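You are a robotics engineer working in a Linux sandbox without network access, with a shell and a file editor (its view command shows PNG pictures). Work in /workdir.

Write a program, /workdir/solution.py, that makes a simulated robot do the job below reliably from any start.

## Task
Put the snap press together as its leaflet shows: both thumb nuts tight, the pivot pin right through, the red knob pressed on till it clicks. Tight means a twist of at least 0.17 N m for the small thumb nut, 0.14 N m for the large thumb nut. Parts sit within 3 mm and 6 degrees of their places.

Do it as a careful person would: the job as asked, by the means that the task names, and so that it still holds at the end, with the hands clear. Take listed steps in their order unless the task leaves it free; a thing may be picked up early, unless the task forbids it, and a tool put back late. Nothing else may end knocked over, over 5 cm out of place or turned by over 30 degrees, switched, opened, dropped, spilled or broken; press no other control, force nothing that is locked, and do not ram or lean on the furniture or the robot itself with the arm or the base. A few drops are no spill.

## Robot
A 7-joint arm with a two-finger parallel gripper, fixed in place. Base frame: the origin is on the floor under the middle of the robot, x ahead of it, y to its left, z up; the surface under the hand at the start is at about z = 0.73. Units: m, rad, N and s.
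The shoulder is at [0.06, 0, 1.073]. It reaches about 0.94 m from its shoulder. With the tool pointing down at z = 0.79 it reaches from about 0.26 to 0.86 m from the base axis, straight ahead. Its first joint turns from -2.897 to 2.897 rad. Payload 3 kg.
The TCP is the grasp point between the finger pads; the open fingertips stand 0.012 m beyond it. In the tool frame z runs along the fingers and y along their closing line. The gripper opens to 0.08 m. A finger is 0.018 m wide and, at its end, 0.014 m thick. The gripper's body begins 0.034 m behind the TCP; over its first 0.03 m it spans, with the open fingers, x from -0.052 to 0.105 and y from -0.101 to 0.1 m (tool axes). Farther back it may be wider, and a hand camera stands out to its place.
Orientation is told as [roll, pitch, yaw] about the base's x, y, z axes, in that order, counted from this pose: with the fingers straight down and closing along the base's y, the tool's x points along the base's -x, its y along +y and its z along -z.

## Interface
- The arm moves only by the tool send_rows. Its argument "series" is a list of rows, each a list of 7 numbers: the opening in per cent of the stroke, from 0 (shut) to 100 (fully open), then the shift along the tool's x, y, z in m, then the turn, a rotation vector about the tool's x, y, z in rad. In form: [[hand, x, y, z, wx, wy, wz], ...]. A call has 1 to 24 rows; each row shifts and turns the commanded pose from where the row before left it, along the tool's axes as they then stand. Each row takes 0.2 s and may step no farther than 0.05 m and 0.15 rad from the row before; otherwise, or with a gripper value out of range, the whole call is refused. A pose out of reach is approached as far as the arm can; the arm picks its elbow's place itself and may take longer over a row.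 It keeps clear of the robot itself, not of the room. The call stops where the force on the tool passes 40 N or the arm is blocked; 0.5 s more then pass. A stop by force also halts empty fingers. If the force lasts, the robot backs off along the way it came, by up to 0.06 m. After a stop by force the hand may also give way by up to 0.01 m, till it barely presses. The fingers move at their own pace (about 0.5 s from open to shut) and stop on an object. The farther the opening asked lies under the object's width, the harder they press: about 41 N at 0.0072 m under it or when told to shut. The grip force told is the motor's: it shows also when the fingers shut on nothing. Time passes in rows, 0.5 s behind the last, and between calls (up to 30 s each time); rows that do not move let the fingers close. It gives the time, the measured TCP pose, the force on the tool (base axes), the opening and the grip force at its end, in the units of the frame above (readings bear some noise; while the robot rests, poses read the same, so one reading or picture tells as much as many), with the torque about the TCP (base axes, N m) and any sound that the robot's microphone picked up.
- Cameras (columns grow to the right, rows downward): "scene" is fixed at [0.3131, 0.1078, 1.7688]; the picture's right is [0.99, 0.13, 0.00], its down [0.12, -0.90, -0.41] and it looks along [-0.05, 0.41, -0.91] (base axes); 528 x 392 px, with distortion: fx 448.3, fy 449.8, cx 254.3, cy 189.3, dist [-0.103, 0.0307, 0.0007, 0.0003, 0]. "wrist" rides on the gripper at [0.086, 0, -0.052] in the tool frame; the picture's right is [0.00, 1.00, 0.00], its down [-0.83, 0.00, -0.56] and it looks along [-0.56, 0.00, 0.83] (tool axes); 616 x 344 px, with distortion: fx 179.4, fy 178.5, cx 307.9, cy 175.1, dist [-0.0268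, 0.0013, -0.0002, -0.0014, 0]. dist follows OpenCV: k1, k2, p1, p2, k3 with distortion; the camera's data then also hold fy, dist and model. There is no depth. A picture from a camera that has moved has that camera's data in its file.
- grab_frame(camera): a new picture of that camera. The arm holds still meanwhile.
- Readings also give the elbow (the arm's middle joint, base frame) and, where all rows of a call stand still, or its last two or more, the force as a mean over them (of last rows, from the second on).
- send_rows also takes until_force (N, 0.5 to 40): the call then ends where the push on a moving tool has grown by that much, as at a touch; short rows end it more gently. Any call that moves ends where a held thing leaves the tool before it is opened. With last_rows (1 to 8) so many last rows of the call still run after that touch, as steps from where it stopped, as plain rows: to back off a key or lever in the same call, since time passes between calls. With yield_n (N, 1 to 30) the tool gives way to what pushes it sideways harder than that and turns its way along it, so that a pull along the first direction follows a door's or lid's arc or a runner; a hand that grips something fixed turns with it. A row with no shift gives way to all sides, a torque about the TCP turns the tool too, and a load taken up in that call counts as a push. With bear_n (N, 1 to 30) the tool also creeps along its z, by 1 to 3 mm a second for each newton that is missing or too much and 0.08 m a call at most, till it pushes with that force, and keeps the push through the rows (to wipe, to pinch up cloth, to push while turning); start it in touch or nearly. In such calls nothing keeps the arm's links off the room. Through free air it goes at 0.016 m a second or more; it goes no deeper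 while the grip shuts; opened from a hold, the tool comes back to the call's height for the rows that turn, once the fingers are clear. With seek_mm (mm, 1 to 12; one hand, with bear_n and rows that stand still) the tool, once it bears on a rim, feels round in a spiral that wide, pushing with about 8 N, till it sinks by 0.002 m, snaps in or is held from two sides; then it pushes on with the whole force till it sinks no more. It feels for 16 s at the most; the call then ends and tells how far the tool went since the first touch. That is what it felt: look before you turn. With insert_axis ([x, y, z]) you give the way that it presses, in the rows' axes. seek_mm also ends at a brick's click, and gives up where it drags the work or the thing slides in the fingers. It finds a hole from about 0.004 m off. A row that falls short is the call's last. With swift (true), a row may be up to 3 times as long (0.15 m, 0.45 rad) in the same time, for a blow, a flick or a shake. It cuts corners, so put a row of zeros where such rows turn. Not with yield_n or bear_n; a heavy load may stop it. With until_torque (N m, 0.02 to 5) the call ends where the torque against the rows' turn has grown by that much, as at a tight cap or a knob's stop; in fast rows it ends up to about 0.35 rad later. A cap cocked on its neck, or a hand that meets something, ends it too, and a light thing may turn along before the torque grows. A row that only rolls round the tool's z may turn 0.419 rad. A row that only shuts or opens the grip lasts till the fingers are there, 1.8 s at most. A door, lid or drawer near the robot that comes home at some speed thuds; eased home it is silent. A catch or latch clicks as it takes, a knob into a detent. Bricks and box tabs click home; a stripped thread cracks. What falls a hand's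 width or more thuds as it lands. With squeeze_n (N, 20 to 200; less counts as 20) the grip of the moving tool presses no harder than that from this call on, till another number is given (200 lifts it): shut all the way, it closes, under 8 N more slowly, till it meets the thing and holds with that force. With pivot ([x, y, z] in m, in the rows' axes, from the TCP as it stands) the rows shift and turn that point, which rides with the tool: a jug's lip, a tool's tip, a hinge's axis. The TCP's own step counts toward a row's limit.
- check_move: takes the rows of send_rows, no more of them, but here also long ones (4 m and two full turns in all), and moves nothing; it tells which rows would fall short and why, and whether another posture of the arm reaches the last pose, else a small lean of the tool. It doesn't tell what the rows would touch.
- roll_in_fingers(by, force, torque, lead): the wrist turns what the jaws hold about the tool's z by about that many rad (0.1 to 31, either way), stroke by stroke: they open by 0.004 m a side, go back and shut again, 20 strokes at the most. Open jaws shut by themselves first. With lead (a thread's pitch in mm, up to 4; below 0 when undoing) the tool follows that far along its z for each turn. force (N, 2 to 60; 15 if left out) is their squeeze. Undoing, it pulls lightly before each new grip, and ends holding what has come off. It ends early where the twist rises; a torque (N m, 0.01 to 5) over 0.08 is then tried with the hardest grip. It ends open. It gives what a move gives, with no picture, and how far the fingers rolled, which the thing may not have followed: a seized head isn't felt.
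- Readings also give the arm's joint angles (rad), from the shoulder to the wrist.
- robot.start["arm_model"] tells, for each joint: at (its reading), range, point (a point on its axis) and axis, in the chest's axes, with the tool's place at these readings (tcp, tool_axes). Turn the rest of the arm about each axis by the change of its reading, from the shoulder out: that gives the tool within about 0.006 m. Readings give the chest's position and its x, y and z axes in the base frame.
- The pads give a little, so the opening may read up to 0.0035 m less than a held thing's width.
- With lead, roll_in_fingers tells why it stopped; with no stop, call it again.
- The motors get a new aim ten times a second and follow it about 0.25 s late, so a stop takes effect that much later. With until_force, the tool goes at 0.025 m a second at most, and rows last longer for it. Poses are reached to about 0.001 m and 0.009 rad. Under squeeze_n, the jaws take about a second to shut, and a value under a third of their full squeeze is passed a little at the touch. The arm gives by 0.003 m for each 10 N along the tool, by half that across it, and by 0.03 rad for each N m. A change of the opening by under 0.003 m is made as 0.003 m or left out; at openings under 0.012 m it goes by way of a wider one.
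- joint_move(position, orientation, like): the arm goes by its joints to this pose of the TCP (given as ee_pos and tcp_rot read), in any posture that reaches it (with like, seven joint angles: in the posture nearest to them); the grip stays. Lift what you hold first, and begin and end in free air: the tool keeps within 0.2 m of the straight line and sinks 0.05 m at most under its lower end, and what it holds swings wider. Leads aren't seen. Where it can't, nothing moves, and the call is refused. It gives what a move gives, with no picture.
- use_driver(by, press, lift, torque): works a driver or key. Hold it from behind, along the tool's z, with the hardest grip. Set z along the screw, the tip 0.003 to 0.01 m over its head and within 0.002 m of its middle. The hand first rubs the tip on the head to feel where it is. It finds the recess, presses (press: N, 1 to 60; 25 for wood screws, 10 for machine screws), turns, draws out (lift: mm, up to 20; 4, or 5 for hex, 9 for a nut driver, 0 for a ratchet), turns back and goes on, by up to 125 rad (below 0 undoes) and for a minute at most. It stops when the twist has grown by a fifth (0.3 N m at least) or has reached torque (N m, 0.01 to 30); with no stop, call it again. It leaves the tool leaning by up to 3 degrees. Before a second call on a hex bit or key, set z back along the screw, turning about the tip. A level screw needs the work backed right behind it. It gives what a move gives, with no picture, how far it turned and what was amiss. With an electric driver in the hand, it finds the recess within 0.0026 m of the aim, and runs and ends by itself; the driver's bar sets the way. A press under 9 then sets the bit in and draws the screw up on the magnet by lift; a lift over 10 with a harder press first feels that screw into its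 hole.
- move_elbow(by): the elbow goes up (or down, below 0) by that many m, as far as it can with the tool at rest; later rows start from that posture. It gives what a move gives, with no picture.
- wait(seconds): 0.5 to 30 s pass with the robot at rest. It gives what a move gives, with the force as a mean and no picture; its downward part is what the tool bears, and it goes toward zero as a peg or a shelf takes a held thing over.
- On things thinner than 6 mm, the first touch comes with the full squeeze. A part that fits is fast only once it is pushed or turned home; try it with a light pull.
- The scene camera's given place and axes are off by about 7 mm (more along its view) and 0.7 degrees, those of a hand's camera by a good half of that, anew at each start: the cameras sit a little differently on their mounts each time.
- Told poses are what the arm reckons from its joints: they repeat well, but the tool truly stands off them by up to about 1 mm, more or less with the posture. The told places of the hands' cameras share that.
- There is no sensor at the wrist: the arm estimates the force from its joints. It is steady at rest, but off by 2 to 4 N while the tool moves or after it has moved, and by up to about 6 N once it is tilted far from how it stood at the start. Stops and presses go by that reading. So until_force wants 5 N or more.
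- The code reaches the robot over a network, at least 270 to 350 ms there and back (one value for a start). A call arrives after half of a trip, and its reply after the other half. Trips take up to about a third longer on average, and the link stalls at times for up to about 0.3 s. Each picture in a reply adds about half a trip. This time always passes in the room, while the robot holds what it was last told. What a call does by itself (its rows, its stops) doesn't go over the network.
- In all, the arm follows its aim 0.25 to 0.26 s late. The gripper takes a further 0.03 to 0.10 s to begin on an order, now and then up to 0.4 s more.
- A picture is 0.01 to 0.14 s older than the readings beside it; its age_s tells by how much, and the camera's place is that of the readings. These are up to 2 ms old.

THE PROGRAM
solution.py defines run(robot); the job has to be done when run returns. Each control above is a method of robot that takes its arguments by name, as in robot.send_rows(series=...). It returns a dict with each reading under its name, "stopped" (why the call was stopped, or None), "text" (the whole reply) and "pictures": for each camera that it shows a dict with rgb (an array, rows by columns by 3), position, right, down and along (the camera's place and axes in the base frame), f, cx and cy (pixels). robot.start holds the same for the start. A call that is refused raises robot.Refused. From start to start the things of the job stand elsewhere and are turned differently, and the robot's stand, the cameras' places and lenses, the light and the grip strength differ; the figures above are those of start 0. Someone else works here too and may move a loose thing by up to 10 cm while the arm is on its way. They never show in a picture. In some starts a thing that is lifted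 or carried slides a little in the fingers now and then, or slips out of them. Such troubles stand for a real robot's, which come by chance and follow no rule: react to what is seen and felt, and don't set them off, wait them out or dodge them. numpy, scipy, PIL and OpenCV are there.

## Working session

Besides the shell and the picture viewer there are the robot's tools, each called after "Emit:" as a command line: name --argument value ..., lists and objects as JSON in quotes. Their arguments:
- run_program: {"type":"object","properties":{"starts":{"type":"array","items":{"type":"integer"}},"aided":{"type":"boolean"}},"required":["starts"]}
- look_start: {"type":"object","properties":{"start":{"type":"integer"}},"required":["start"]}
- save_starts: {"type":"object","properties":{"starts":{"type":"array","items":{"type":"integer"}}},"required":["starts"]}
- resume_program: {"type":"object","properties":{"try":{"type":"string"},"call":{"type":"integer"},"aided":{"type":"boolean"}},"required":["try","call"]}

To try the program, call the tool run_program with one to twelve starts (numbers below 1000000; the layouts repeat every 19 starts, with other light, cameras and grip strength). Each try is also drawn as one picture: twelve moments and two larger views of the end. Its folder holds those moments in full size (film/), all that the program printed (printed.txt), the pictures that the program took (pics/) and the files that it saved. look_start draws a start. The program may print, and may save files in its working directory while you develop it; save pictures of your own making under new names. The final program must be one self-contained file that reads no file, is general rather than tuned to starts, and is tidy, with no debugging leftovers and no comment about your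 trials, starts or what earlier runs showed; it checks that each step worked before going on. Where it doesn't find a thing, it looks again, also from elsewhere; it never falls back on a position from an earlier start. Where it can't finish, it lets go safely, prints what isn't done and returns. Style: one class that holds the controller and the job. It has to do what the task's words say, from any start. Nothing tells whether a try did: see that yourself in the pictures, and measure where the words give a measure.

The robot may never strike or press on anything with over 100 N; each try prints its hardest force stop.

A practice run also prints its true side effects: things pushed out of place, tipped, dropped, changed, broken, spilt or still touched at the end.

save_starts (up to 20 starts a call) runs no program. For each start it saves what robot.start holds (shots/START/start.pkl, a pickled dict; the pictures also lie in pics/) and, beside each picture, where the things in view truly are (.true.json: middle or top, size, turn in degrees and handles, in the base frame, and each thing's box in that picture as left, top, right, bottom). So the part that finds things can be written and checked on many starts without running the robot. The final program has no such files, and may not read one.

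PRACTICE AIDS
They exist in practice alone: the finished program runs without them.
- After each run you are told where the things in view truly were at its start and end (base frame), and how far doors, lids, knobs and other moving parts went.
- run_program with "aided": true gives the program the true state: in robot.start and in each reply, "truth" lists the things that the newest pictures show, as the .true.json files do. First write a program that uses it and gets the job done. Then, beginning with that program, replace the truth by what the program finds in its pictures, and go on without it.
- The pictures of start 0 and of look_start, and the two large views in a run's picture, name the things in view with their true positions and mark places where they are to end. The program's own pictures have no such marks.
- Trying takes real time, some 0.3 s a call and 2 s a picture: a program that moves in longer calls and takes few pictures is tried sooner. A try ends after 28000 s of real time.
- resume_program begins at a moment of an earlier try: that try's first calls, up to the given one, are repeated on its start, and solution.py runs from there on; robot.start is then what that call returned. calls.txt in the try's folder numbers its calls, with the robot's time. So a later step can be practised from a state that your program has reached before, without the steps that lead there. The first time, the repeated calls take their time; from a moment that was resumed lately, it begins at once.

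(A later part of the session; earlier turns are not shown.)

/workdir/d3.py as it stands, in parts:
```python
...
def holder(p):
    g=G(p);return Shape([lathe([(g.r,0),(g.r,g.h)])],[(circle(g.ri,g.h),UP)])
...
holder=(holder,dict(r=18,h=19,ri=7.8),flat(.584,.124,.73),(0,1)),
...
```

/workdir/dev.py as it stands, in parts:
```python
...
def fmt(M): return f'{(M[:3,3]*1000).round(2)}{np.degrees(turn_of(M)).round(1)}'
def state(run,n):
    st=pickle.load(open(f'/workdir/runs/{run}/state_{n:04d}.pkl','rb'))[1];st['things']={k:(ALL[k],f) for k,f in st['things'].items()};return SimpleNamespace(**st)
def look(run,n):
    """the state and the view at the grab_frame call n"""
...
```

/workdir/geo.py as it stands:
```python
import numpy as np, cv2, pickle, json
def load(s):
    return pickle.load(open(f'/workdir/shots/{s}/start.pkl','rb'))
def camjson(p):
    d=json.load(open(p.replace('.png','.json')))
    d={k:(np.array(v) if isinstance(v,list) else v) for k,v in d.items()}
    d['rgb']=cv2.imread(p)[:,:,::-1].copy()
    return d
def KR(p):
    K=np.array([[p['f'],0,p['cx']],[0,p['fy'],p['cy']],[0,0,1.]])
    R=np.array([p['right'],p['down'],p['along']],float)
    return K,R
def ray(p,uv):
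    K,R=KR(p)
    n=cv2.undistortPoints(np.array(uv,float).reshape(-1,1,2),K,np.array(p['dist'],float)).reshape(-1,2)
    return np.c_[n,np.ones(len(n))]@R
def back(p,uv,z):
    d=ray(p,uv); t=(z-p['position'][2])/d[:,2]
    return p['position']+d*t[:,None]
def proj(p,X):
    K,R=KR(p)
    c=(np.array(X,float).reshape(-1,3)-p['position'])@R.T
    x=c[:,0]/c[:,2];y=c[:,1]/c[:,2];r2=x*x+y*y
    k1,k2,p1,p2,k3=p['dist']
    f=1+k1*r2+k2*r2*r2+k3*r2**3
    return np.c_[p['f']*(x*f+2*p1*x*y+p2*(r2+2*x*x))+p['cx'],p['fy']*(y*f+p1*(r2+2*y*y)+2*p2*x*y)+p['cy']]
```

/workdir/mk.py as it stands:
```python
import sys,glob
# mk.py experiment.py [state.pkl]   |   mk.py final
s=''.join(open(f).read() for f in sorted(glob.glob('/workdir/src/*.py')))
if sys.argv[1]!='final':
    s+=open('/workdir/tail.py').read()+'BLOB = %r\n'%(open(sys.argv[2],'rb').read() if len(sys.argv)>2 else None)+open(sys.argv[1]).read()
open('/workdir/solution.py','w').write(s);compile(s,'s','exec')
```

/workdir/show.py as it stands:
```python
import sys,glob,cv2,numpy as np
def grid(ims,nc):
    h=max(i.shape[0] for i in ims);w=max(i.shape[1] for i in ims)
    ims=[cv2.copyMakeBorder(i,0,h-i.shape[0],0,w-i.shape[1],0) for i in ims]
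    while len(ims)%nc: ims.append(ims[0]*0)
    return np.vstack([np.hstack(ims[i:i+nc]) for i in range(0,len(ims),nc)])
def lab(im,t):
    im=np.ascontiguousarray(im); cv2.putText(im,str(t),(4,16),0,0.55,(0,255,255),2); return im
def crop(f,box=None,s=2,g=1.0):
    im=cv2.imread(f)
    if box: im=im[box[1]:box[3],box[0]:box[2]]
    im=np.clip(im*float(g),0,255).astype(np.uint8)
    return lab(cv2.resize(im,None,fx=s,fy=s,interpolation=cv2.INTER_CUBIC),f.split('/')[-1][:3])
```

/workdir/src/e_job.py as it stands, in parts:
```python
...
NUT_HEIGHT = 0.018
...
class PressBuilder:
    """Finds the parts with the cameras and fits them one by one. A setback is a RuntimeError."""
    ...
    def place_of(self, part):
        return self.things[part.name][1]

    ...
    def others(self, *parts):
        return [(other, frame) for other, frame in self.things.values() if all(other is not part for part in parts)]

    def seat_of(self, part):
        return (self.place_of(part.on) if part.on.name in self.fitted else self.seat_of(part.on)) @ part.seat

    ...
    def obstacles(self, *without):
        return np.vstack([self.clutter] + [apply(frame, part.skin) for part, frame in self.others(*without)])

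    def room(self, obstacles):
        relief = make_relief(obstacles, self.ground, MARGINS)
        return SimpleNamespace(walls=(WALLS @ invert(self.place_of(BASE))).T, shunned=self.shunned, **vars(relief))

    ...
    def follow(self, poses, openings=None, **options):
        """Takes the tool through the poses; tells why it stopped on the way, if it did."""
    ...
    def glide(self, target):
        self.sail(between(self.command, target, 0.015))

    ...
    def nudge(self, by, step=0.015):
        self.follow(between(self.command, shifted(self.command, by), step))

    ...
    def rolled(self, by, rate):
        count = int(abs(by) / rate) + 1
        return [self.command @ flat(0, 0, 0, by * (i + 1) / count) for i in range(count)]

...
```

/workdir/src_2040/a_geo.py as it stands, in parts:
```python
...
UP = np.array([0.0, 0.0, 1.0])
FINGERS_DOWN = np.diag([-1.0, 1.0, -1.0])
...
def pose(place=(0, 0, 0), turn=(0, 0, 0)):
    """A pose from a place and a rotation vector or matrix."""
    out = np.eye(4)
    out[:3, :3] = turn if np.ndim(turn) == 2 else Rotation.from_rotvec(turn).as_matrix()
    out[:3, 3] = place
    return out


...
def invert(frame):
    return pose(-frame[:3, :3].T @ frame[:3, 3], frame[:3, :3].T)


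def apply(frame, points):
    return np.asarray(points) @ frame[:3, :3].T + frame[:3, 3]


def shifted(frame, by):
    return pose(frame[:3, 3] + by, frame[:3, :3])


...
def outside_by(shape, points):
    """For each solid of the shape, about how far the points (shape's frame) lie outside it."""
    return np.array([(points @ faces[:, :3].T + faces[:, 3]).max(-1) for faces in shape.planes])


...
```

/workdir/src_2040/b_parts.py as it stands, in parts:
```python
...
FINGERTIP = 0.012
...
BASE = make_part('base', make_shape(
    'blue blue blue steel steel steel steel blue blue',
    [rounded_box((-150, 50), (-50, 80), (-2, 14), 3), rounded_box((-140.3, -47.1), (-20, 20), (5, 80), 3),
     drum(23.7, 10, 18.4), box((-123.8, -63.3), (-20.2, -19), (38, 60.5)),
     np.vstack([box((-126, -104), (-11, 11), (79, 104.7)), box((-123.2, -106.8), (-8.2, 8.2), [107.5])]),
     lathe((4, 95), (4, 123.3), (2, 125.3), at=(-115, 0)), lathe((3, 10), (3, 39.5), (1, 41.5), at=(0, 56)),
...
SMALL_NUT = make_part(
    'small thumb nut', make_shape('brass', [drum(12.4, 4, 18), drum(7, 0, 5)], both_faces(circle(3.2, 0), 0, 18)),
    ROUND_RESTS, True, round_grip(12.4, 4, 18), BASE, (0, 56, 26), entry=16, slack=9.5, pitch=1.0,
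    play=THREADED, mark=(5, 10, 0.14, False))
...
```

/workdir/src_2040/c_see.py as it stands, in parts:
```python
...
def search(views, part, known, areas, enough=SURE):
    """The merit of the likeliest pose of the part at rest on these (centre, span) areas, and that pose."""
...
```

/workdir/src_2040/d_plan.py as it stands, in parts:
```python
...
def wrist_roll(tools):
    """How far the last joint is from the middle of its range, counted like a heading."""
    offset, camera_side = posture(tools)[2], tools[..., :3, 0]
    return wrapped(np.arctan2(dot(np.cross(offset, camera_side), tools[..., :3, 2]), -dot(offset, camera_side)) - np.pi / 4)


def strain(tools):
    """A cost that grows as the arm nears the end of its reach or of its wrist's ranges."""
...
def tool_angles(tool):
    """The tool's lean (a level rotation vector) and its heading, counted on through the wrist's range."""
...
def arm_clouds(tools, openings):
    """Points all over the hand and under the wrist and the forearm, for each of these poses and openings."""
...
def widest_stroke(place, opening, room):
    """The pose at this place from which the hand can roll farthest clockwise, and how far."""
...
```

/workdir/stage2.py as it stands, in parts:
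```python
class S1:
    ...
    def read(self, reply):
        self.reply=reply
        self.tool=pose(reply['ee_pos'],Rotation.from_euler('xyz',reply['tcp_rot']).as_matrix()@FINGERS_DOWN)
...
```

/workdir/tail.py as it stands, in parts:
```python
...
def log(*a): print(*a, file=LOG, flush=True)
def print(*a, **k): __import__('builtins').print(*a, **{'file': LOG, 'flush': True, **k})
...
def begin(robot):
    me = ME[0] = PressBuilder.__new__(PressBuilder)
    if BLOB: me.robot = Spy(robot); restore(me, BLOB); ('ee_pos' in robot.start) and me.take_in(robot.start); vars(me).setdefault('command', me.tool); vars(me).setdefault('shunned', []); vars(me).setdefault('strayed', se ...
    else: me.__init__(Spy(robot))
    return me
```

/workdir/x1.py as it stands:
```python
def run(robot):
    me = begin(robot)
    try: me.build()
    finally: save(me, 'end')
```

View /workdir/runs/033_start99/film.png

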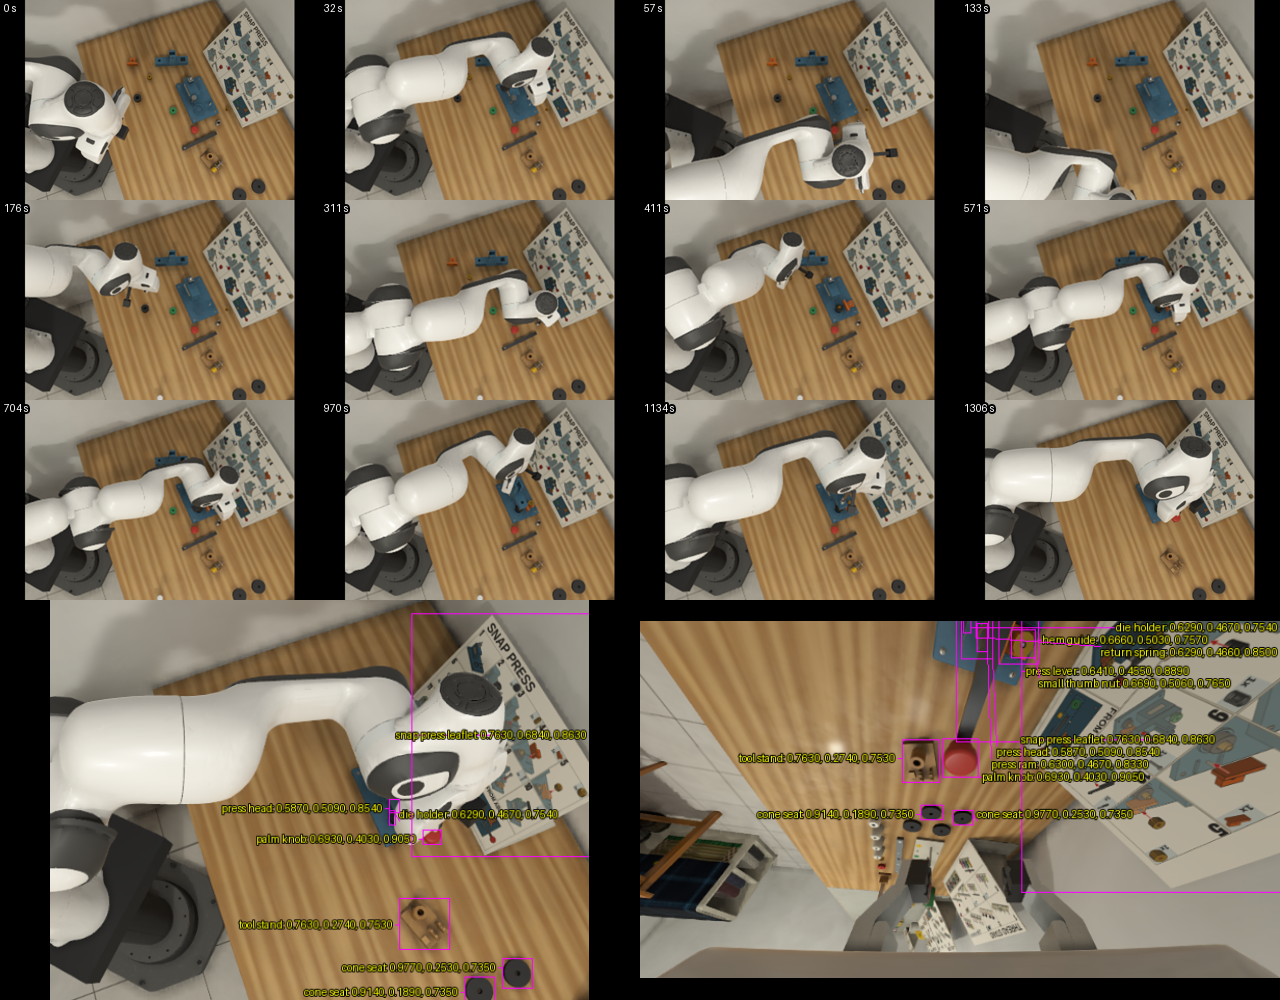

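```bash
cd /workdir && ls runs/033_start93 | head -20; grep -nE 'stop' runs/033_start93/calls.txt | cut -c1-260 | head -20; head -c 900 runs/033_start93/calls.txt
```

```text
calls.txt
film
film.png
pics
printed.txt
solution.py
1 0.2 s grab_frame
2 8.9 s send_rows
3 10.4 s send_rows
4 11.8 s wait
5 12.1 s grab_frame
6 16.8 s send_rows
7 18.1 s wait
8 18.4 s grab_frame
9 22.9 s send_rows
10 24.3 s wait
11 24.6 s grab_frame
12 29.6 s send_rows
13 30.9 s wait
14 31.3 s grab_frame
15 35.1 s send_rows
16 36.4 s wait
17 36.8 s grab_frame
18 41.0 s send_rows
19 42.5 s wait
20 43.0 s grab_frame
21 47.6 s send_rows
22 48.9 s wait
23 49.2 s grab_frame
24 53.7 s send_rows
25 55.1 s wait
26 55.4 s grab_frame
27 59.9 s send_rows
28 61.2 s wait
29 61.5 s grab_frame
30 71.3 s send_rows
31 74.7 s send_rows
32 78.5 s send_rows
33 80.3 s send_rows
34 113.5 s send_rows
35 114.8 s wait
36 115.2 s grab_frame
37 116.4 s send_rows
38 118.8 s send_rows
39 120.1 s wait
40 120.5 s grab_frame
41 121.8 s send_rows
42 123.4 s send_rows
43 125.1 s send_rows
44 130.6 s send_rows
45 131.9 s wait
46 132.3 s grab_frame
47 134.9 s send_rows
48 1
```

```bash
cd /workdir && python3 mk.py x1.py
```

```text
(no output)
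```

Emit:
run_program --starts '[93]'

```text
start 93: the program ran to its end; ended at 1111 s after 495 calls; force stops 1, the hardest at 40 N; side effects: none; picture: runs/034_start93/film.png
truly, at the start (base frame, m): die holder middle [0.34, 0.791, 0.74], turned 27.0 degrees; lower die middle [0.439, 0.667, 0.741], turned -171.0 degrees; hem guide middle [0.315, 0.671, 0.743], turned -35.0 degrees; press head middle [0.315, 0.49, 0.774], turned 151.0 degrees; return spring middle [0.707, 0.337, 0.743], turned -49.0 degrees; press ram middle [0.621, 0.428, 0.772], turned -104.0 degrees; press lever middle [0.695, 0.493, 0.745], turned 86.0 degrees; pivot pin middle [0.846, 0.37, 0.76], turned -22.0 degrees; small thumb nut middle [0.487, 0.464, 0.739], turned 146.0 degrees; large thumb nut middle [0.469, 0.321, 0.739], turned 40.0 degrees; palm knob middle [0.458, 0.398, 0.743], turned -178.0 degrees
truly, at the end (base frame, m): hem guide middle [0.63, 0.537, 0.757], turned -46.0 degrees; press head middle [0.552, 0.545, 0.855], turned -45.0 degrees; press ram middle [0.595, 0.502, 0.833], turned -89.0 degrees; press lever middle [0.605, 0.49, 0.889], turned -45.0 degrees; pivot pin middle [0.549, 0.539, 0.887], turned -45.0 degrees; small thumb nut middle [0.634, 0.542, 0.765], turned 79.0 degrees; large thumb nut middle [0.513, 0.583, 0.847], turned 162.0 degrees; palm knob middle [0.657, 0.437, 0.904], turned -103.0 degrees; tool stand middle [0.822, 0.38, 0.753], turned -22.0 degrees; snap press leaflet middle [0.742, 0.699, 0.863], turned -45.0 degrees; cone seat middle [0.878, 0.225, 0.735], turned -45.0 degrees; cone seat middle [0.942, 0.288, 0.735], turned -45.0 degrees
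```

```bash
cd /workdir; grep -nE 'stopped' runs/034_start93/log.txt | grep -vE 'torque grew|push grew|force grew|push on' | cut -c1-240; grep -nE '^==|^Setback' runs/034_start93/log.txt | cut -c1-80 | tr '\n' ';'
```

```text
18:  #32 t81 20 {'until_force': 6} p=[543.  552.8 821.9] F=[-1.3  1.3  1.8] Tz=-0.01 w=12.0/0 stopped in row 15: TOUCH 
61:  #48 t141 18 {'until_force': 6} p=[ 291.95 -248.38   19.91] F=[-0.3  0.4 -2.7] Tz=-0.07 w=13.8/42 stopped in row 9: TOUCH 
96:  #67 t190 18 {'until_force': 6} p=[ 177.68 -177.42   19.21] F=[ 1.6 -0.7  1.6] Tz=-0.22 w=34.5/41 stopped in row 9: TOUCH 
120:  #86 t221 10 {'until_force': 8} p=[-0.17  0.35 37.15] F=[-1.6 -0.   1.1] Tz=0.08 w=34.8/42 stopped in row 5: TOUCH 
124:  #89 t225 9 {'until_force': 10} p=[-0.18  0.5  33.95] F=[-1.8  0.1  2.2] Tz=0.04 w=34.5/42 stopped in row 6: TOUCH 
156:  #110 t260 13 {'until_force': 8} p=[ 0.54  0.89 53.65] F=[-1.3 -2.8  0.1] Tz=0.12 w=12.7/42 stopped in row 5: TOUCH 
161:  #113 t265 12 {'until_force': 10} p=[ 0.33  1.26 45.45] F=[-1.6 -2.7  0.9] Tz=0.16 w=12.7/42 stopped in row 9: TOUCH 
191:  #134 t303 22 {'until_force': 8} p=[-0.44 57.99 31.46] F=[-0.6 -2.1  2.7] Tz=0.06 w=29.0/42 stopped in row 19: TOUCH 
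221:  #155 t337 16 {'until_force': 8} p=[-0.08 55.34 49.66] F=[-0.9  3.2  1.4] Tz=0.05 w=24.3/42 stopped in row 8: TOUCH 
269:  #186 t442 24  p=[-0.22 55.47 54.26] F=[-1.8 -7.2  4.4] Tz=0.11 w=23.5/19 stopped in row 6: the force on the tool passed its limit at 40 N (the readings are from after the stop); the commanded pose is now the measured one 
355:  #258 t592 24 {'until_force': 8} p=[-60.96   0.22 188.69] F=[ 1.5 -0.2 -3. ] Tz=-0.09 w=36.0/42 stopped in row 16: TOUCH 
359:  #261 t598 19 {'until_force': 10} p=[-61.26  -0.02 165.09] F=[ 0.  -1.4 -0.5] Tz=0.06 w=36.0/42 stopped in row 17: TOUCH 
392:  #283 t638 17 {'until_force': 8} p=[-114.88   -0.29  133.02] F=[ 0.5 -0.9  3.1] Tz=0.00 w=32.5/42 stopped in row 9: TOUCH 
528:  #387 t910 10 {'until_force': 8} p=[ -0.04  -0.17 129.45] F=[-0.7  0.3  2.1] Tz=-0.04 w=18.7/42 stopped in row 8: TOUCH 
561:  #409 t954 20 {'until_force': 8} p=[  0.18   0.58 144.45] F=[-0.6 -1.8  2.8] Tz=0.10 w=21.0/42 stopped in row 17: TOUCH 
594:  #431 t995 19 {'until_force': 8} p=[ -3.13   0.04 166.25] F=[2.4 0.7 0.8] Tz=0.22 w=13.8/42 stopped in row 18: TOUCH 
632:  #456 t1046 6 {'until_force': 8} p=[-59.67 -32.4  164.93] F=[ 2.6 -4.4  0.5] Tz=0.20 w=18.5/42 stopped in row 4: TOUCH 
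643:  #462 t1059 20 {'until_force': 10} p=[-59.95 -44.27 160.61] F=[-0.6 -1.9  1.4] Tz=0.09 w=0.0/29 stopped in row 20: TOUCH 
672:  #482 t1092 13 {'until_force': 8} p=[ 89.65   2.36 183.  ] F=[ 0.9 -0.4  4.5] Tz=0.33 w=32.0/42 stopped in row 11: TOUCH 
42:== park press lever  state 33;65:== fit die holder state 50;75:== park die holder  state 50;133:== fit lower die state 93;170:== fit hem guide state 117;200:== fit small thumb nut state 138;230:== tighten small thumb nut state 159;333:== fit press head state 240;368:== fit large thumb nut state 265;401:== tighten large thumb nut state 287;505:== fit return spring state 370;537:== fit press ram state 391;570:== fit press lever state 413;607:== fit pivot pin state 438;641:== push_through pivot pin state 460;647:== fit palm knob state 464;674:== press_on  state 482;692:== end state 495;
```

```bash
cd /workdir && sed -n 245,332p runs/034_start93/log.txt | cut -c1-150
```

```text
    register 0.73 [-0.5 -0.4 -0.8]
    refit small thumb nut s=0.84 d=[ 0.09 -0.02  3.33] r=[-0.  0.  0.] -> [ 0.09 55.98 29.33][-0.   0.  -0.1] 0.3s
    colour 0.98
    seat small thumb nut
    inspect -> 3.3
  #172 t387 6  p=[-0.07 55.59 66.16] F=[ 0.8 -0.4  0.9] Tz=0.05 w=34.5/0  
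  #173 t389 5 {'until_force': 7} p=[-0.78 55.33 53.66] F=[ 0.6 -1.  -0. ] Tz=0.15 w=34.5/0  
    advance -> -0.1
  #174 t396 24  p=[-0.29 55.97 53.46] F=[-1.9  2.3  1.4] Tz=-0.14 w=24.0/20  
  #175 t402 24  p=[-0.5  56.32 53.46] F=[-0.5  4.6  0.3] Tz=0.01 w=23.8/17  
  #176 t409 24  p=[-0.   56.11 53.06] F=[-0.4  5.6  0.9] Tz=0.03 w=24.0/20  
  #177 t415 24  p=[ 0.14 56.25 53.16] F=[-0.4  5.7  1.4] Tz=-0.02 w=24.0/21  
  #178 t419 14  p=[ 0.14 55.69 53.46] F=[-0.6 -1.2  1.2] Tz=-0.03 w=35.0/0  
  #179 t420 3  p=[-0.41 55.34 88.56] F=[0.1 0.1 0.4] Tz=0.01 w=35.0/0  
    register 0.75 [-0.6 -0.4 -0.7]
    refit small thumb nut s=0.88 d=[ 0.14 -0.08  1.2 ] r=[-0.  0.  0.] -> [ 0.14 55.92 27.2 ][-0.   0.  -0.1] 0.3s
    colour 0.98
    seat small thumb nut
    inspect -> 1.2
  #182 t425 6  p=[-0.63 56.02 65.36] F=[0.6 1.1 0.5] Tz=-0.19 w=35.0/0  
  #183 t427 5 {'until_force': 7} p=[-0.22 55.76 52.56] F=[0.3 0.4 0. ] Tz=0.02 w=35.0/0  
    advance -> 0.1
  #184 t434 24  p=[-0.5  55.9  52.66] F=[-0.6 -0.6  0.5] Tz=-0.19 w=23.8/17  
  #185 t440 24  p=[-0.15 55.97 52.46] F=[-0.3 -1.4  0.6] Tz=-0.04 w=24.0/20  
  #186 t442 24  p=[-0.22 55.47 54.26] F=[-1.8 -7.2  4.4] Tz=0.11 w=23.5/19 stopped in row 6: the force on the tool passed its limit at 40 N (the readi
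  #187 t445 10  p=[-0.43 57.24 56.86] F=[-2.   0.3  1.7] Tz=0.08 w=29.5/0  
  #188 t447 5 {'until_force': 7} p=[-0.29 56.83 44.76] F=[-1.9  0.5  0.8] Tz=0.10 w=29.5/0  
    advance -> -1.5
  #189 t448 3  p=[-0.08 56.91 44.96] F=[-1.1  2.6  0.9] Tz=0.10 w=23.8/42  
  #190 t451 10 {'until_torque': 0.26} p=[ 0.2  56.91 44.86] F=[0.4 2.9 0.9] Tz=0.11 w=23.8/42  
  #191 t453 3  p=[-0.79 56.62 44.96] F=[-1.5  0.9  1.1] Tz=0.13 w=29.7/0  
  #192 t454 3  p=[-0.51 56.48 44.66] F=[-0.4  0.7  0.4] Tz=0.12 w=29.7/0  
  #193 t456 3  p=[-0.01 56.55 44.66] F=[2.1 0.6 0.4] Tz=0.11 w=23.5/42  
  #194 t459 10 {'until_torque': 0.26} p=[ 0.13 56.55 44.56] F=[ 0.8  2.1 -0.4] Tz=0.06 w=23.5/42  
  #195 t460 3  p=[-0.36 56.34 44.36] F=[-0.7  0.3 -0.2] Tz=0.02 w=29.5/0  
  #196 t462 3  p=[-0.58 56.41 44.46] F=[-0.1  1.  -0.8] Tz=0.15 w=29.5/0  
  #197 t463 3  p=[-0.01 56.55 44.46] F=[ 1.3 -0.4 -0. ] Tz=0.12 w=24.0/42  
  #198 t466 10 {'until_torque': 0.26} p=[ 0.06 56.48 44.46] F=[ 0.8  1.7 -0.6] Tz=0.09 w=24.0/42  
  #199 t468 3  p=[-0.29 56.41 44.36] F=[-0.7  0.1 -0.7] Tz=0.08 w=30.0/0  
  #200 t469 3  p=[-0.08 56.76 44.76] F=[0.7 1.  0.1] Tz=0.12 w=30.0/0  
  #201 t471 3  p=[-0.01 56.69 44.56] F=[ 1.5 -0.5  1. ] Tz=0.12 w=24.0/41  
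  #202 t474 10 {'until_torque': 0.26} p=[ 0.13 56.69 44.46] F=[ 2.5  3.1 -0.6] Tz=0.09 w=24.0/42  
  #203 t476 3  p=[-0.86 56.13 44.56] F=[ 1.4  1.  -0.2] Tz=0.02 w=30.0/0  
  #204 t477 3  p=[-0.58 56.41 44.56] F=[-1.2  0.9  0.2] Tz=-0.15 w=30.0/0  
  #205 t479 3  p=[-0.15 56.69 44.46] F=[1.1 2.1 0.1] Tz=-0.13 w=23.8/41  
  #206 t482 10 {'until_torque': 0.26} p=[ 0.06 56.62 44.46] F=[ 2.3  2.6 -1.6] Tz=-0.01 w=23.5/42  
  #207 t484 3  p=[-0.43 56.41 44.36] F=[ 0.1  0.4 -1.4] Tz=0.02 w=29.5/0  
  #208 t485 3  p=[-0.22 56.76 44.96] F=[-0.7 -0.6 -0.6] Tz=0.03 w=29.5/0  
  #209 t487 3  p=[-0.15 56.69 44.66] F=[-0.2 -0.9 -0.6] Tz=0.05 w=23.8/41  
  #210 t490 10 {'until_torque': 0.26} p=[-0.01 56.69 44.66] F=[0.8 1.2 0. ] Tz=-0.04 w=23.8/42 stopped in row 9: the torque grew by the amount asked; 
  #211 t492 3  p=[-0.01 56.69 44.66] F=[-0.4  1.7 -0.1] Tz=0.01 w=29.7/0  
  #212 t494 3  p=[-0.72 54.99 46.36] F=[-2.1  0.9  0.1] Tz=0.08 w=29.7/0  
  #213 t495 3  p=[-0.98 55.07 81.36] F=[0.4 1.1 2.7] Tz=-0.04 w=29.7/0  
    register 0.74 [-0.4  0.  -0.8]
    refit small thumb nut s=0.76 d=[-0.01 -0.01  0.29] r=[ 0. -0. -0.] -> [-0.01 55.99 26.29][ 0.  -0.  -0.1] 0.3s
    colour 0.93
    seat small thumb nut
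    inspect -> 0.3
  #216 t502 19  p=[-0.85 55.95 64.96] F=[-0.7  0.4  0.6] Tz=-0.08 w=34.8/0  
  #217 t504 5 {'until_force': 7} p=[-0.57 55.55 52.66] F=[-1.6 -1.   0.8] Tz=0.15 w=34.8/0  
    advance -> 0.2
  #218 t511 24  p=[-1.21 56.04 52.06] F=[-2.1  7.6  1.3] Tz=0.16 w=24.0/20  
  #219 t516 20  p=[-0.22 55.19 52.46] F=[-1.1  0.3  2.3] Tz=0.02 w=35.0/0  
  #220 t521 20  p=[-0.78 55.04 58.16] F=[-1.8 -1.6  0.5] Tz=0.11 w=30.0/0  
  #221 t523 5 {'until_force': 7} p=[-0.22 55.35 45.66] F=[-0.4 -0.8  0.6] Tz=0.02 w=30.0/0  
    advance -> -0.6
  #222 t525 3  p=[ 0.27 55.28 45.86] F=[1.4 1.1 0.9] Tz=-0.05 w=24.0/42  
  #223 t527 10 {'until_torque': 0.26} p=[ 0.06 55.49 45.86] F=[ 0.8 -0.8  1.8] Tz=-0.16 w=23.5/42 stopped in row 8: the torque grew by the amount aske
  #224 t529 3  p=[-0.08 55.49 45.76] F=[ 0.5 -1.2  1.6] Tz=-0.08 w=29.5/0  
  #225 t530 2  p=[-0.36 56.34 46.36] F=[-2.  -1.3  2.1] Tz=-0.12 w=29.5/0  
  #226 t532 3  p=[-0.01 56.41 46.36] F=[-0.5 -2.2  2.2] Tz=-0.14 w=24.0/42  
  #227 t533 10 {'until_torque': 0.26} p=[-0.01 55.84 46.26] F=[0.8 0.1 2.2] Tz=-0.22 w=24.0/42 stopped in row 3: the torque grew by the amount asked; 
  #228 t535 3  p=[-0.01 55.84 46.16] F=[-0.3 -0.7  2.4] Tz=0.03 w=30.0/0  
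  #229 t536 1  p=[-0.15 55.84 46.36] F=[ 0.3 -1.4  2.1] Tz=0.02 w=30.0/0  
  #230 t538 3  p=[-0.01 55.84 46.16] F=[ 0.3 -2.6  3. ] Tz=0.02 w=24.0/42  
  #231 t542 10 {'until_torque': 0.38} p=[-0.08 56.2  46.16] F=[-0.8 -1.8  0.1] Tz=-0.18 w=23.5/42 stopped in row 10: the torque grew by the amount ask
  #232 t544 3  p=[-0.08 56.2  46.16] F=[-1.1  0.1 -1. ] Tz=-0.03 w=29.5/0  
  #233 t545 3  p=[-0.5  55.91 46.36] F=[-0.8  0.9  0.6] Tz=-0.06 w=29.5/0  
  #234 t547 3  p=[-0.08 56.05 46.36] F=[-0.2  1.9  0.5] Tz=0.09 w=24.0/42  
  #235 t550 10 {'until_torque': 0.38} p=[-0.08 55.91 46.26] F=[-0.4 -2.2  0.6] Tz=-0.01 w=23.5/42 stopped in row 10: the torque grew by the amount ask
  #236 t552 3  p=[-0.08 55.91 46.26] F=[-0.9 -0.9 -0.4] Tz=0.06 w=29.5/0  
  #237 t554 3  p=[-0.64 55.63 46.36] F=[ 1.2 -1.8 -0. ] Tz=0.12 w=29.5/0  
  #238 t555 3  p=[-0.76 55.85 81.66] F=[-0.6 -0.5 -1.5] Tz=0.08 w=29.5/0  
    register 0.79 [-0.5  0.  -0.8]
    refit small thumb nut s=0.75 d=[-0.02  0.01  0.2 ] r=[-0. -0.  0.] -> [-0.02 56.01 26.2 ][-0.  -0.  -0.1] 0.3s
    colour 0.94
    seat small thumb nut
    inspect -> 0.2
```

```bash
cd /workdir && cat > t48.py <<'E'
exec(open('dev.py').read())
for n in (183,184,185,186,187):
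    try: st=state('034_start93',n)
    except Exception as e: print(n,e);continue
    me=PressBuilder.__new__(PressBuilder);vars(me).update(vars(st));me.shunned=[]
    P=invert(me.place_of(BASE));print(n,fmt(P@me.tool),np.degrees(tool_angles(me.tool)[1]).round(),np.degrees(wrist_roll(me.tool)).round(),strain(me.tool[None]))
    for p,f in me.others(SMALL_NUT):
        c=arm_clouds([me.tool],me.width)[0];d=outside_by(p,apply(invert(f),c)).min(0)
        if d.min()<0.012: print('   ',p.name,round(d.min()*1000,1),(apply(invert(me.tool),c[d.argmin()])*1000).round())
E
python3 t48.py; sed -n '183,188p' runs/034_start93/joints.txt | cut -c1-200
```

```text
183 [Errno 2] No such file or directory: '/workdir/runs/034_start93/state_0183.pkl'
184 [Errno 2] No such file or directory: '/workdir/runs/034_start93/state_0184.pkl'
185 [Errno 2] No such file or directory: '/workdir/runs/034_start93/state_0185.pkl'
186 [Errno 2] No such file or directory: '/workdir/runs/034_start93/state_0186.pkl'
187 [Errno 2] No such file or directory: '/workdir/runs/034_start93/state_0187.pkl'
292 0.512 0.5836 0.8705 0.002 -0.003 -3.068 0.576 0.888 0.471 1.335 -0.424 1.023 -2.096 0
293 0.5123 0.5837 0.87 0.003 0.0 1.53 0.775 0.833 0.185 1.349 -0.161 0.976 -0.539 0
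294 0.5125 0.5835 0.8707 0.002 -0.007 -3.072 0.592 0.883 0.447 1.333 -0.398 1.019 -2.107 0
295 0.5123 0.5835 0.8705 0.005 0.002 1.53 0.794 0.831 0.159 1.349 -0.138 0.977 -0.55 0
296 0.5119 0.5836 0.8706 0.007 -0.005 -3.076 0.586 0.885 0.456 1.332 -0.412 1.025 -2.094 0
297 0.5119 0.5836 0.9062 0.005 -0.005 -3.075 0.578 0.836 0.473 1.325 -0.394 1.08 -2.103 0
```

```bash
cd /workdir && grep -E '^(17[3-9]|18[2-9]) ' runs/034_start93/joints.txt; cat > t48.py <<'E'
exec(open('dev.py').read())
me,v=look('034_start93',181);P=invert(me.place_of(BASE))
for l in open('runs/034_start93/joints.txt'):
    w=l.split()
    if 182<=int(w[0])<=187:
        w=np.array(w,float);T=pose(w[1:4],Rotation.from_euler('xyz',w[4:7]).as_matrix()@FINGERS_DOWN)
        print(int(w[0]),fmt(P@T),np.degrees(tool_angles(T)[1]).round(),np.degrees(wrist_roll(T)).round(),strain(T[None]))
        for p,f in me.others(SMALL_NUT):
            c=arm_clouds([T],.024)[0];d=outside_by(p,apply(invert(f),c)).min(0)
            if d.min()<0.012: print('   ',p.name,round(d.min()*1000,1),(apply(invert(T),c[d.argmin()])*1000).round())
place=apply(me.seat_of(SMALL_NUT),(NUT_HEIGHT-.0028+FINGERTIP)*UP)
s,sw=widest_stroke(place,.035,me.room(me.obstacles(SMALL_NUT)));print(np.degrees(tool_angles(s)[1]),np.degrees(sw))
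E
python3 t48.py
```

```text
173 0.6321 0.5416 0.7835 0.0 0.002 2.873 0.581 1.241 0.356 0.867 -0.386 1.084 -1.984 0
174 0.6329 0.5417 0.7833 -0.002 0.0 2.526 0.599 1.241 0.323 0.859 -0.346 1.082 -1.653 0
175 0.633 0.5421 0.7833 -0.002 -0.002 1.815 0.661 1.223 0.19 0.864 -0.204 1.065 -0.988 0
176 0.6332 0.5416 0.7829 0.0 0.0 1.117 0.703 1.22 0.106 0.862 -0.115 1.065 -0.321 0
177 0.6334 0.5416 0.783 -0.001 -0.002 0.412 0.749 1.216 0.017 0.866 -0.021 1.059 0.353 0
178 0.633 0.5412 0.7833 0.002 0.0 2.871 0.578 1.25 0.367 0.853 -0.394 1.094 -1.983 0
179 0.6324 0.5414 0.8184 0.002 0.0 2.869 0.565 1.176 0.377 0.902 -0.389 1.122 -1.977 0
182 0.6327 0.542 0.7952 0.0 0.001 2.871 0.574 1.225 0.37 0.871 -0.393 1.101 -1.981 0
183 0.6328 0.5415 0.7824 0.002 0.0 2.871 0.579 1.255 0.367 0.846 -0.394 1.094 -1.984 0
184 0.6327 0.5418 0.7825 0.0 0.0 2.52 0.616 1.241 0.288 0.852 -0.309 1.082 -1.66 0
185 0.633 0.5416 0.7823 0.0 -0.004 1.818 0.653 1.23 0.209 0.857 -0.223 1.07 -0.988 0
186 0.6326 0.5413 0.7841 0.003 -0.003 0.288 0.759 1.206 -0.005 0.881 0.009 1.049 0.466 0
187 0.6337 0.5427 0.7867 0.0 -0.003 0.914 0.712 1.216 0.089 0.859 -0.094 1.066 -0.126 0
188 0.6335 0.5423 0.7746 0.002 -0.002 0.914 0.714 1.243 0.089 0.841 -0.094 1.059 -0.126 0
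189 0.6337 0.5422 0.7748 0.002 -0.002 0.914 0.714 1.243 0.089 0.841 -0.094 1.059 -0.126 0
182 [-0.63 56.02 65.36][-173.9  -45.9   -0.1] 164.0 76.0 [0.4]
183 [-0.22 55.76 52.56][-174.   -45.9   -0. ] 164.0 76.0 [0.48]
    base 10.2 [ -2. -12.   8.]
    press ram 2.2 [ 24. 102. -33.]
    die holder 10.0 [-9. 27. 12.]
    hem guide 0.9 [-6. 17. 12.]
184 [-0.5  55.9  52.66][-179.3  -14.8    0. ] 144.0 56.0 [0.47]
    base 10.3 [-2. 12.  8.]
    die holder 10.1 [-9. 27. 12.]
    hem guide 1.0 [ 9. 27. 12.]
185 [-0.15 55.97 52.46][-173.4   47.7    0.4] 104.0 16.0 [0.44]
    base 5.4 [-10.  87. -33.]
    die holder 10.7 [ 9. 27. 12.]
    hem guide 0.8 [ 3. 19. 12.]
186 [-0.22 55.47 54.26][-92.1 154.6   0.5] 17.0 -72.0 [0.39]
    base 5.6 [ 78.   9. -30.]
    press ram 8.3 [ 28. -94. -38.]
    hem guide 2.5 [  9. -27.  12.]
187 [-0.43 57.24 56.86][-135.1  118.7    0.4] 52.0 -36.0 [0.48]
    base 6.9 [ 34. 102. -46.]
    hem guide 7.2 [ 9. 27. 12.]
164.29959313977898 160.4281826366305
```

```bash
cd /workdir && cat mk.py; cat x1.py; sed -n 1,200p tail.py | cut -c1-200 | tail -30; grep -E '^(21[6-9]) ' runs/034_start93/joints.txt; ls runs/034_start93/state_01*
```

```text
import sys,glob
# mk.py experiment.py [state.pkl]   |   mk.py final
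s=''.join(open(f).read() for f in sorted(glob.glob('/workdir/src/*.py')))
if sys.argv[1]!='final':
    s+=open('/workdir/tail.py').read()+'BLOB = %r\n'%(open(sys.argv[2],'rb').read() if len(sys.argv)>2 else None)+open(sys.argv[1]).read()
open('/workdir/solution.py','w').write(s);compile(s,'s','exec')
def run(robot):
    me = begin(robot)
    try: me.build()
    finally: save(me, 'end')
def save(me, label):
    pickle.dump((NCALL[0], state(me)), open(f'state_{NCALL[0]:04d}.pkl', 'wb')); log(f'== {label} state {NCALL[0]}')
def restore(me, blob):
    NCALL[0], d = pickle.loads(blob); vars(me).update(d)
    me.things = {n: (ALL[n], f) for n, f in d['things'].items()}; me.held = d['held'] and ALL[d['held']]
def wrap(name):
    f = getattr(PressBuilder, name)
    @functools.wraps(f)
    def g(me, *a, **k):
        t = time.process_time(); label = name + ' ' + ' '.join(getattr(x, 'name', '') for x in a)
        if name in SAVED: save(me, label)
        try: r = f(me, *a, **k)
        except RuntimeError as e: log(' !!', label, e); raise
        if name == 'check_ends' and not r: log(f'== ENDS {a[0].name} turned')
        if name == 'track': log(f'    track {a[0].name}{versus(a[0], r)}')
        if name == 'inspect': log(f'    seat {a[0].name}{versus(a[0], me.place_of(a[0]))}')
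        if name in ('advance', 'inspect'): log(f'    {name} -> {1000*(r if name == "advance" else r[0]):.1f}')
        if hasattr(r, 'hold'):
            l = np.degrees(length(tool_angles(r.goal @ r.hold)[0])); h = np.degrees(tool_angles(invert(me.place_of(BASE)) @ r.goal @ r.hold)[1]) - 90
            log(f' {label}: cost {r.cost:.2f} w{r.width*1000:.0f} hold {r.hold[:3,3]*1000} goal {inp(r.goal)} lean {l:.0f} heading {h:.0f} ({time.process_time()-t:.1f}s)')
        return r
    setattr(PressBuilder, name, g)
SAVED = 'tighten', 'fit', 'find', 'press_on', 'push_through', 'recover', 'park', 'roll_over', 'fetch'
for _n in SAVED + ('plan', 'parking', 'advance', 'inspect', 'work', 'track', 'check_ends'):
    if hasattr(PressBuilder, _n): wrap(_n)
def begin(robot):
    me = ME[0] = PressBuilder.__new__(PressBuilder)
    if BLOB: me.robot = Spy(robot); restore(me, BLOB); ('ee_pos' in robot.start) and me.take_in(robot.start); vars(me).setdefault('command', me.tool); vars(me).setdefault('shunned', []); vars(me).setd
    else: me.__init__(Spy(robot))
    return me
216 0.6325 0.5421 0.7948 0.002 -0.003 2.866 0.574 1.232 0.375 0.859 -0.394 1.11 -1.977 0
217 0.6324 0.5416 0.7825 0.003 -0.003 2.866 0.578 1.257 0.372 0.843 -0.396 1.101 -1.977 0
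218 0.6323 0.5424 0.7819 -0.002 0.002 2.515 0.597 1.244 0.328 0.859 -0.353 1.082 -1.639 0
219 0.6324 0.5411 0.7823 0.0 0.0 2.867 0.571 1.25 0.379 0.862 -0.407 1.089 -1.974 0
runs/034_start93/state_0117.pkl
runs/034_start93/state_0138.pkl
runs/034_start93/state_0159.pkl
```

```bash
cd /workdir && python3 - <<'E'
import pickle
st,j,tr=pickle.load(open('runs/034_start93/look_0181.pkl','rb'));pickle.dump((183,st),open('s183.pkl','wb'))
E
cat > x20.py <<'E'
def run(robot):
    me = begin(robot); me.command = me.tool; me.opening = 0.035
    start = me.command
    for lower in (0, 0.0005, 0.001, 0.0015):
        me.follow([shifted(start, -lower*UP)]*2)
        for k in range(14):
            me.follow(me.rolled(0.2, 0.1), until_force=6)
            log(f'   lower {lower} k {k} heading {np.degrees(tool_angles(me.tool)[1]):.0f}')
        me.nudge(0.004*UP)
        me.glide(shifted(start,0.004*UP))
E
python3 mk.py x20.py s183.pkl
```

```text
(no output)
```

Emit:
resume_program --try "034_start93" --call 183

```text
start 93: the program ran to its end; ended at 537 s after 68 calls; force stops 0; side effects: none; picture: runs/035_start93/film.png
truly, at the start (base frame, m): die holder middle [0.34, 0.791, 0.74], turned 27.0 degrees; lower die middle [0.439, 0.667, 0.741], turned -171.0 degrees; hem guide middle [0.315, 0.671, 0.743], turned -35.0 degrees; press head middle [0.315, 0.49, 0.774], turned 151.0 degrees; return spring middle [0.707, 0.337, 0.743], turned -49.0 degrees; press ram middle [0.621, 0.428, 0.772], turned -104.0 degrees; press lever middle [0.695, 0.493, 0.745], turned 86.0 degrees; pivot pin middle [0.846, 0.37, 0.76], turned -22.0 degrees; small thumb nut middle [0.487, 0.464, 0.739], turned 146.0 degrees; large thumb nut middle [0.469, 0.321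, 0.739], turned 40.0 degrees; palm knob middle [0.458, 0.398, 0.743], turned -178.0 degrees
truly, at the end (base frame, m): die holder middle [0.594, 0.502, 0.754], turned -138.0 degrees; lower die middle [0.595, 0.502, 0.764], turned -111.0 degrees; hem guide middle [0.63, 0.538, 0.757], turned -46.0 degrees; press head middle [0.315, 0.49, 0.774], turned 151.0 degrees; return spring middle [0.707, 0.337, 0.743], turned -49.0 degrees; press ram middle [0.621, 0.428, 0.772], turned -104.0 degrees; press lever middle [0.608, 0.12, 0.745], turned -180.0 degrees; pivot pin middle [0.846, 0.37, 0.76], turned -22.0 degrees; small thumb nut middle [0.634, 0.542, 0.767], turned -51.0 degrees; large thumb nut middle [0.469, 0.321, 0.739], turned 40.0 degrees; palm knob middle [0.458, 0.398, 0.743], turned -178.0 degrees; snap press leaflet middle [0.742, 0.699, 0.863], turned -45.0 degrees; tool stand middle [0.822, 0.38, 0.753], turned -22.0 degrees; cone seat middle [0.942, 0.288, 0.735], turned -45.0 degrees; cone seat middle [0.878, 0.225, 0.735], turned -45.0 degrees
```

```bash
cd /workdir && paste -d' ' <(grep -E '^  #' runs/035_start93/log.txt | grep until_force | sed -E "s/.*p=/p=/; s/ +/ /g" | cut -c1-95) <(grep lower runs/035_start93/log.txt | sed 's/ \+/ /g') | awk 'NR%1==0' | grep -E 'stopped|k (0|9|1[0-3]) '
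```

```text
p=[-0.92 55.9 53.06] F=[ 0.1 -0.4 -0. ] Tz=0.05 w=35.0/0   lower 0 k 0 heading 153
p=[ 0.21 56.04 52.26] F=[-0.3 0.8 0.3] Tz=0.09 w=35.0/0   lower 0 k 9 heading 50
p=[-0.15 55.97 52.46] F=[-1.1 1.5 0.1] Tz=-0.06 w=35.0/0   lower 0 k 10 heading 38
p=[-0.15 55.55 52.56] F=[-1.5 0.5 1. ] Tz=0.12 w=35.0/0   lower 0 k 11 heading 27
p=[-0.5 55.48 52.26] F=[-1.9 0.2 0.6] Tz=-0.03 w=35.0/0   lower 0 k 12 heading 15
p=[ 0.21 55.48 52.36] F=[-0.2 -1.2 0.8] Tz=-0.01 w=35.0/0   lower 0 k 13 heading 4
p=[-0.43 56.25 52.76] F=[-0.4 0.1 0.2] Tz=0.03 w=35.0/0   lower 0.0005 k 0 heading 153
p=[-0.43 55.69 52.16] F=[ 0.7 -0.4 0.8] Tz=0.17 w=35.0/0   lower 0.0005 k 9 heading 50
p=[-0.64 55.62 52.06] F=[1.3 0.5 0.2] Tz=0.02 w=35.0/0   lower 0.0005 k 10 heading 39
p=[-0.43 55.69 52.26] F=[2. 1. 0.3] Tz=0.07 w=35.0/0   lower 0.0005 k 11 heading 27
p=[-0.64 55.34 52.16] F=[-0.4 -0.1 -0.7] Tz=0.06 w=35.0/0   lower 0.0005 k 12 heading 16
p=[-0.64 55.34 52.26] F=[-0.5 0.5 -1.6] Tz=0.11 w=35.0/0   lower 0.0005 k 13 heading 4
p=[-0.29 55.41 51.86] F=[0.9 0.1 3.6] Tz=-0.03 w=35.0/1   lower 0.001 k 0 heading 153
p=[ 0.28 55.41 51.96] F=[-2.5 0.8 1.6] Tz=0.06 w=35.0/0 stopped in row 3: TOUCH   lower 0.001 k 1 heading 145
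p=[ 1.06 55.05 52.15] F=[-1.5 0.6 0.1] Tz=0.08 w=35.0/0   lower 0.001 k 9 heading 54
p=[ 1.27 56.26 51.86] F=[-0.2 1.6 -0.4] Tz=-0.03 w=35.0/0   lower 0.001 k 10 heading 42
p=[ 0.21 55.76 51.56] F=[-0.5 0.8 0.6] Tz=0.00 w=35.0/0   lower 0.001 k 11 heading 30
p=[ 0.35 55.05 52.46] F=[ 1.1 -0.2 0.5] Tz=0.05 w=35.0/0   lower 0.001 k 12 heading 19
p=[ 0.84 55.12 52.25] F=[-0.5 -0.5 0.7] Tz=0.17 w=35.0/0   lower 0.001 k 13 heading 7
p=[ 2.33 55.76 51.76] F=[ 2.3 -0.9 3. ] Tz=0.07 w=35.2/1   lower 0.0015 k 0 heading 153
p=[ 1.06 54.77 52.15] F=[ 0.7 -0.7 2.2] Tz=-0.18 w=35.0/0 stopped in row 3: TOUCH   lower 0.0015 k 1 heading 147
p=[ 1.27 55.41 51.96] F=[-1.6 1.5 -2.3] Tz=-0.01 w=35.0/0   lower 0.0015 k 9 heading 55
p=[ 0.63 55.48 52.26] F=[-1.4 0.1 -0.3] Tz=0.01 w=35.0/0   lower 0.0015 k 10 heading 44
p=[ 1.27 55.41 51.86] F=[-0.7 -0.3 0.3] Tz=0.01 w=35.0/0   lower 0.0015 k 11 heading 32
p=[ 1.27 55.41 51.86] F=[-1.3 -1.5 -0.2] Tz=0.03 w=35.0/0   lower 0.0015 k 12 heading 21
p=[ 1.69 55.55 52.26] F=[-1.8 -1.9 0.8] Tz=0.01 w=35.0/0   lower 0.0015 k 13 heading 10
```

```bash
cd /workdir && cat > t49.py <<'E'
import glob,re,numpy as np
np.set_printoptions(precision=1,suppress=True,linewidth=200)
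rows=[]
for d in sorted(glob.glob('runs/02[4-7]_*')+glob.glob('runs/03[24]_*')):
    try: L=open(d+'/log.txt').read()
    except: continue
    out=[]
    for name in ('small','large'):
        m=re.search(r'== tighten %s.*?\n== '%name,L,re.S)
        if not m: out+= [np.nan]*2;continue
        z=[float(x.split()[-1]) for x in re.findall(r'register \S+ \[(.*?)\]',m.group(0))]
        out+=[np.median(z),len(z)]
    m=re.search(r'== fit die holder.*?== fit lower',L,re.S)
    rows.append(out)
r=np.array(rows);print(np.sort(r[:,0]));print(np.sort(r[:,2]));print(r[:,1]);print(r[:,3])
E
python3 t49.py; grep -lE 'passed its limit' runs/0[23]*/log.txt
```

```text
[-0.9 -0.9 -0.8 -0.7 -0.6 -0.6 -0.6 -0.6 -0.6 -0.6 -0.6 -0.6 -0.6 -0.6 -0.6 -0.6 -0.6 -0.6 -0.6 -0.6 -0.6 -0.6 -0.6 -0.6 -0.5 -0.5 -0.5 -0.5 -0.5 -0.5 -0.5 -0.5 -0.5 -0.5 -0.5 -0.5 -0.4 -0.4 -0.4
 -0.4 -0.4 -0.4 -0.3 -0.3 -0.3 -0.3 -0.3 -0.2 -0.2 -0.2 -0.2]
[-0.3 -0.3 -0.2 -0.2 -0.2 -0.1 -0.1 -0.1 -0.1 -0.1 -0.1 -0.1 -0.1 -0.1 -0.1 -0.1 -0.1 -0.1 -0.1 -0.1 -0.1 -0.1 -0.1  0.   0.   0.   0.   0.   0.   0.   0.   0.   0.   0.   0.   0.   0.   0.   0.
  0.   0.   0.   0.1  0.1  0.1  0.1  0.1  0.1  0.1  0.1  0.2]
[5. 4. 5. 5. 4. 5. 5. 4. 5. 7. 4. 4. 6. 4. 4. 4. 4. 4. 4. 5. 4. 4. 4. 5. 4. 4. 4. 4. 4. 4. 4. 4. 5. 4. 4. 4. 4. 4. 4. 4. 4. 4. 8. 4. 4. 4. 4. 4. 4. 4. 5.]
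[ 5.  5.  5.  5.  5.  5.  5.  5. 10.  5.  5.  6.  5.  5.  6.  5.  5.  5.  5.  5.  5.  5.  5.  5.  5.  5.  5.  5.  6.  5.  5.  5.  5.  5.  5.  5.  5.  6.  6.  5.  5.  5.  5.  6.  5.  5.  5.  5.  6.
  5.  5.]
runs/021_start4/log.txt
runs/021_start6/log.txt
runs/022_start10/log.txt
runs/024_start30/log.txt
runs/024_start31/log.txt
runs/024_start32/log.txt
runs/024_start34/log.txt
runs/024_start35/log.txt
runs/024_start37/log.txt
runs/024_start38/log.txt
runs/034_start93/log.txt
```

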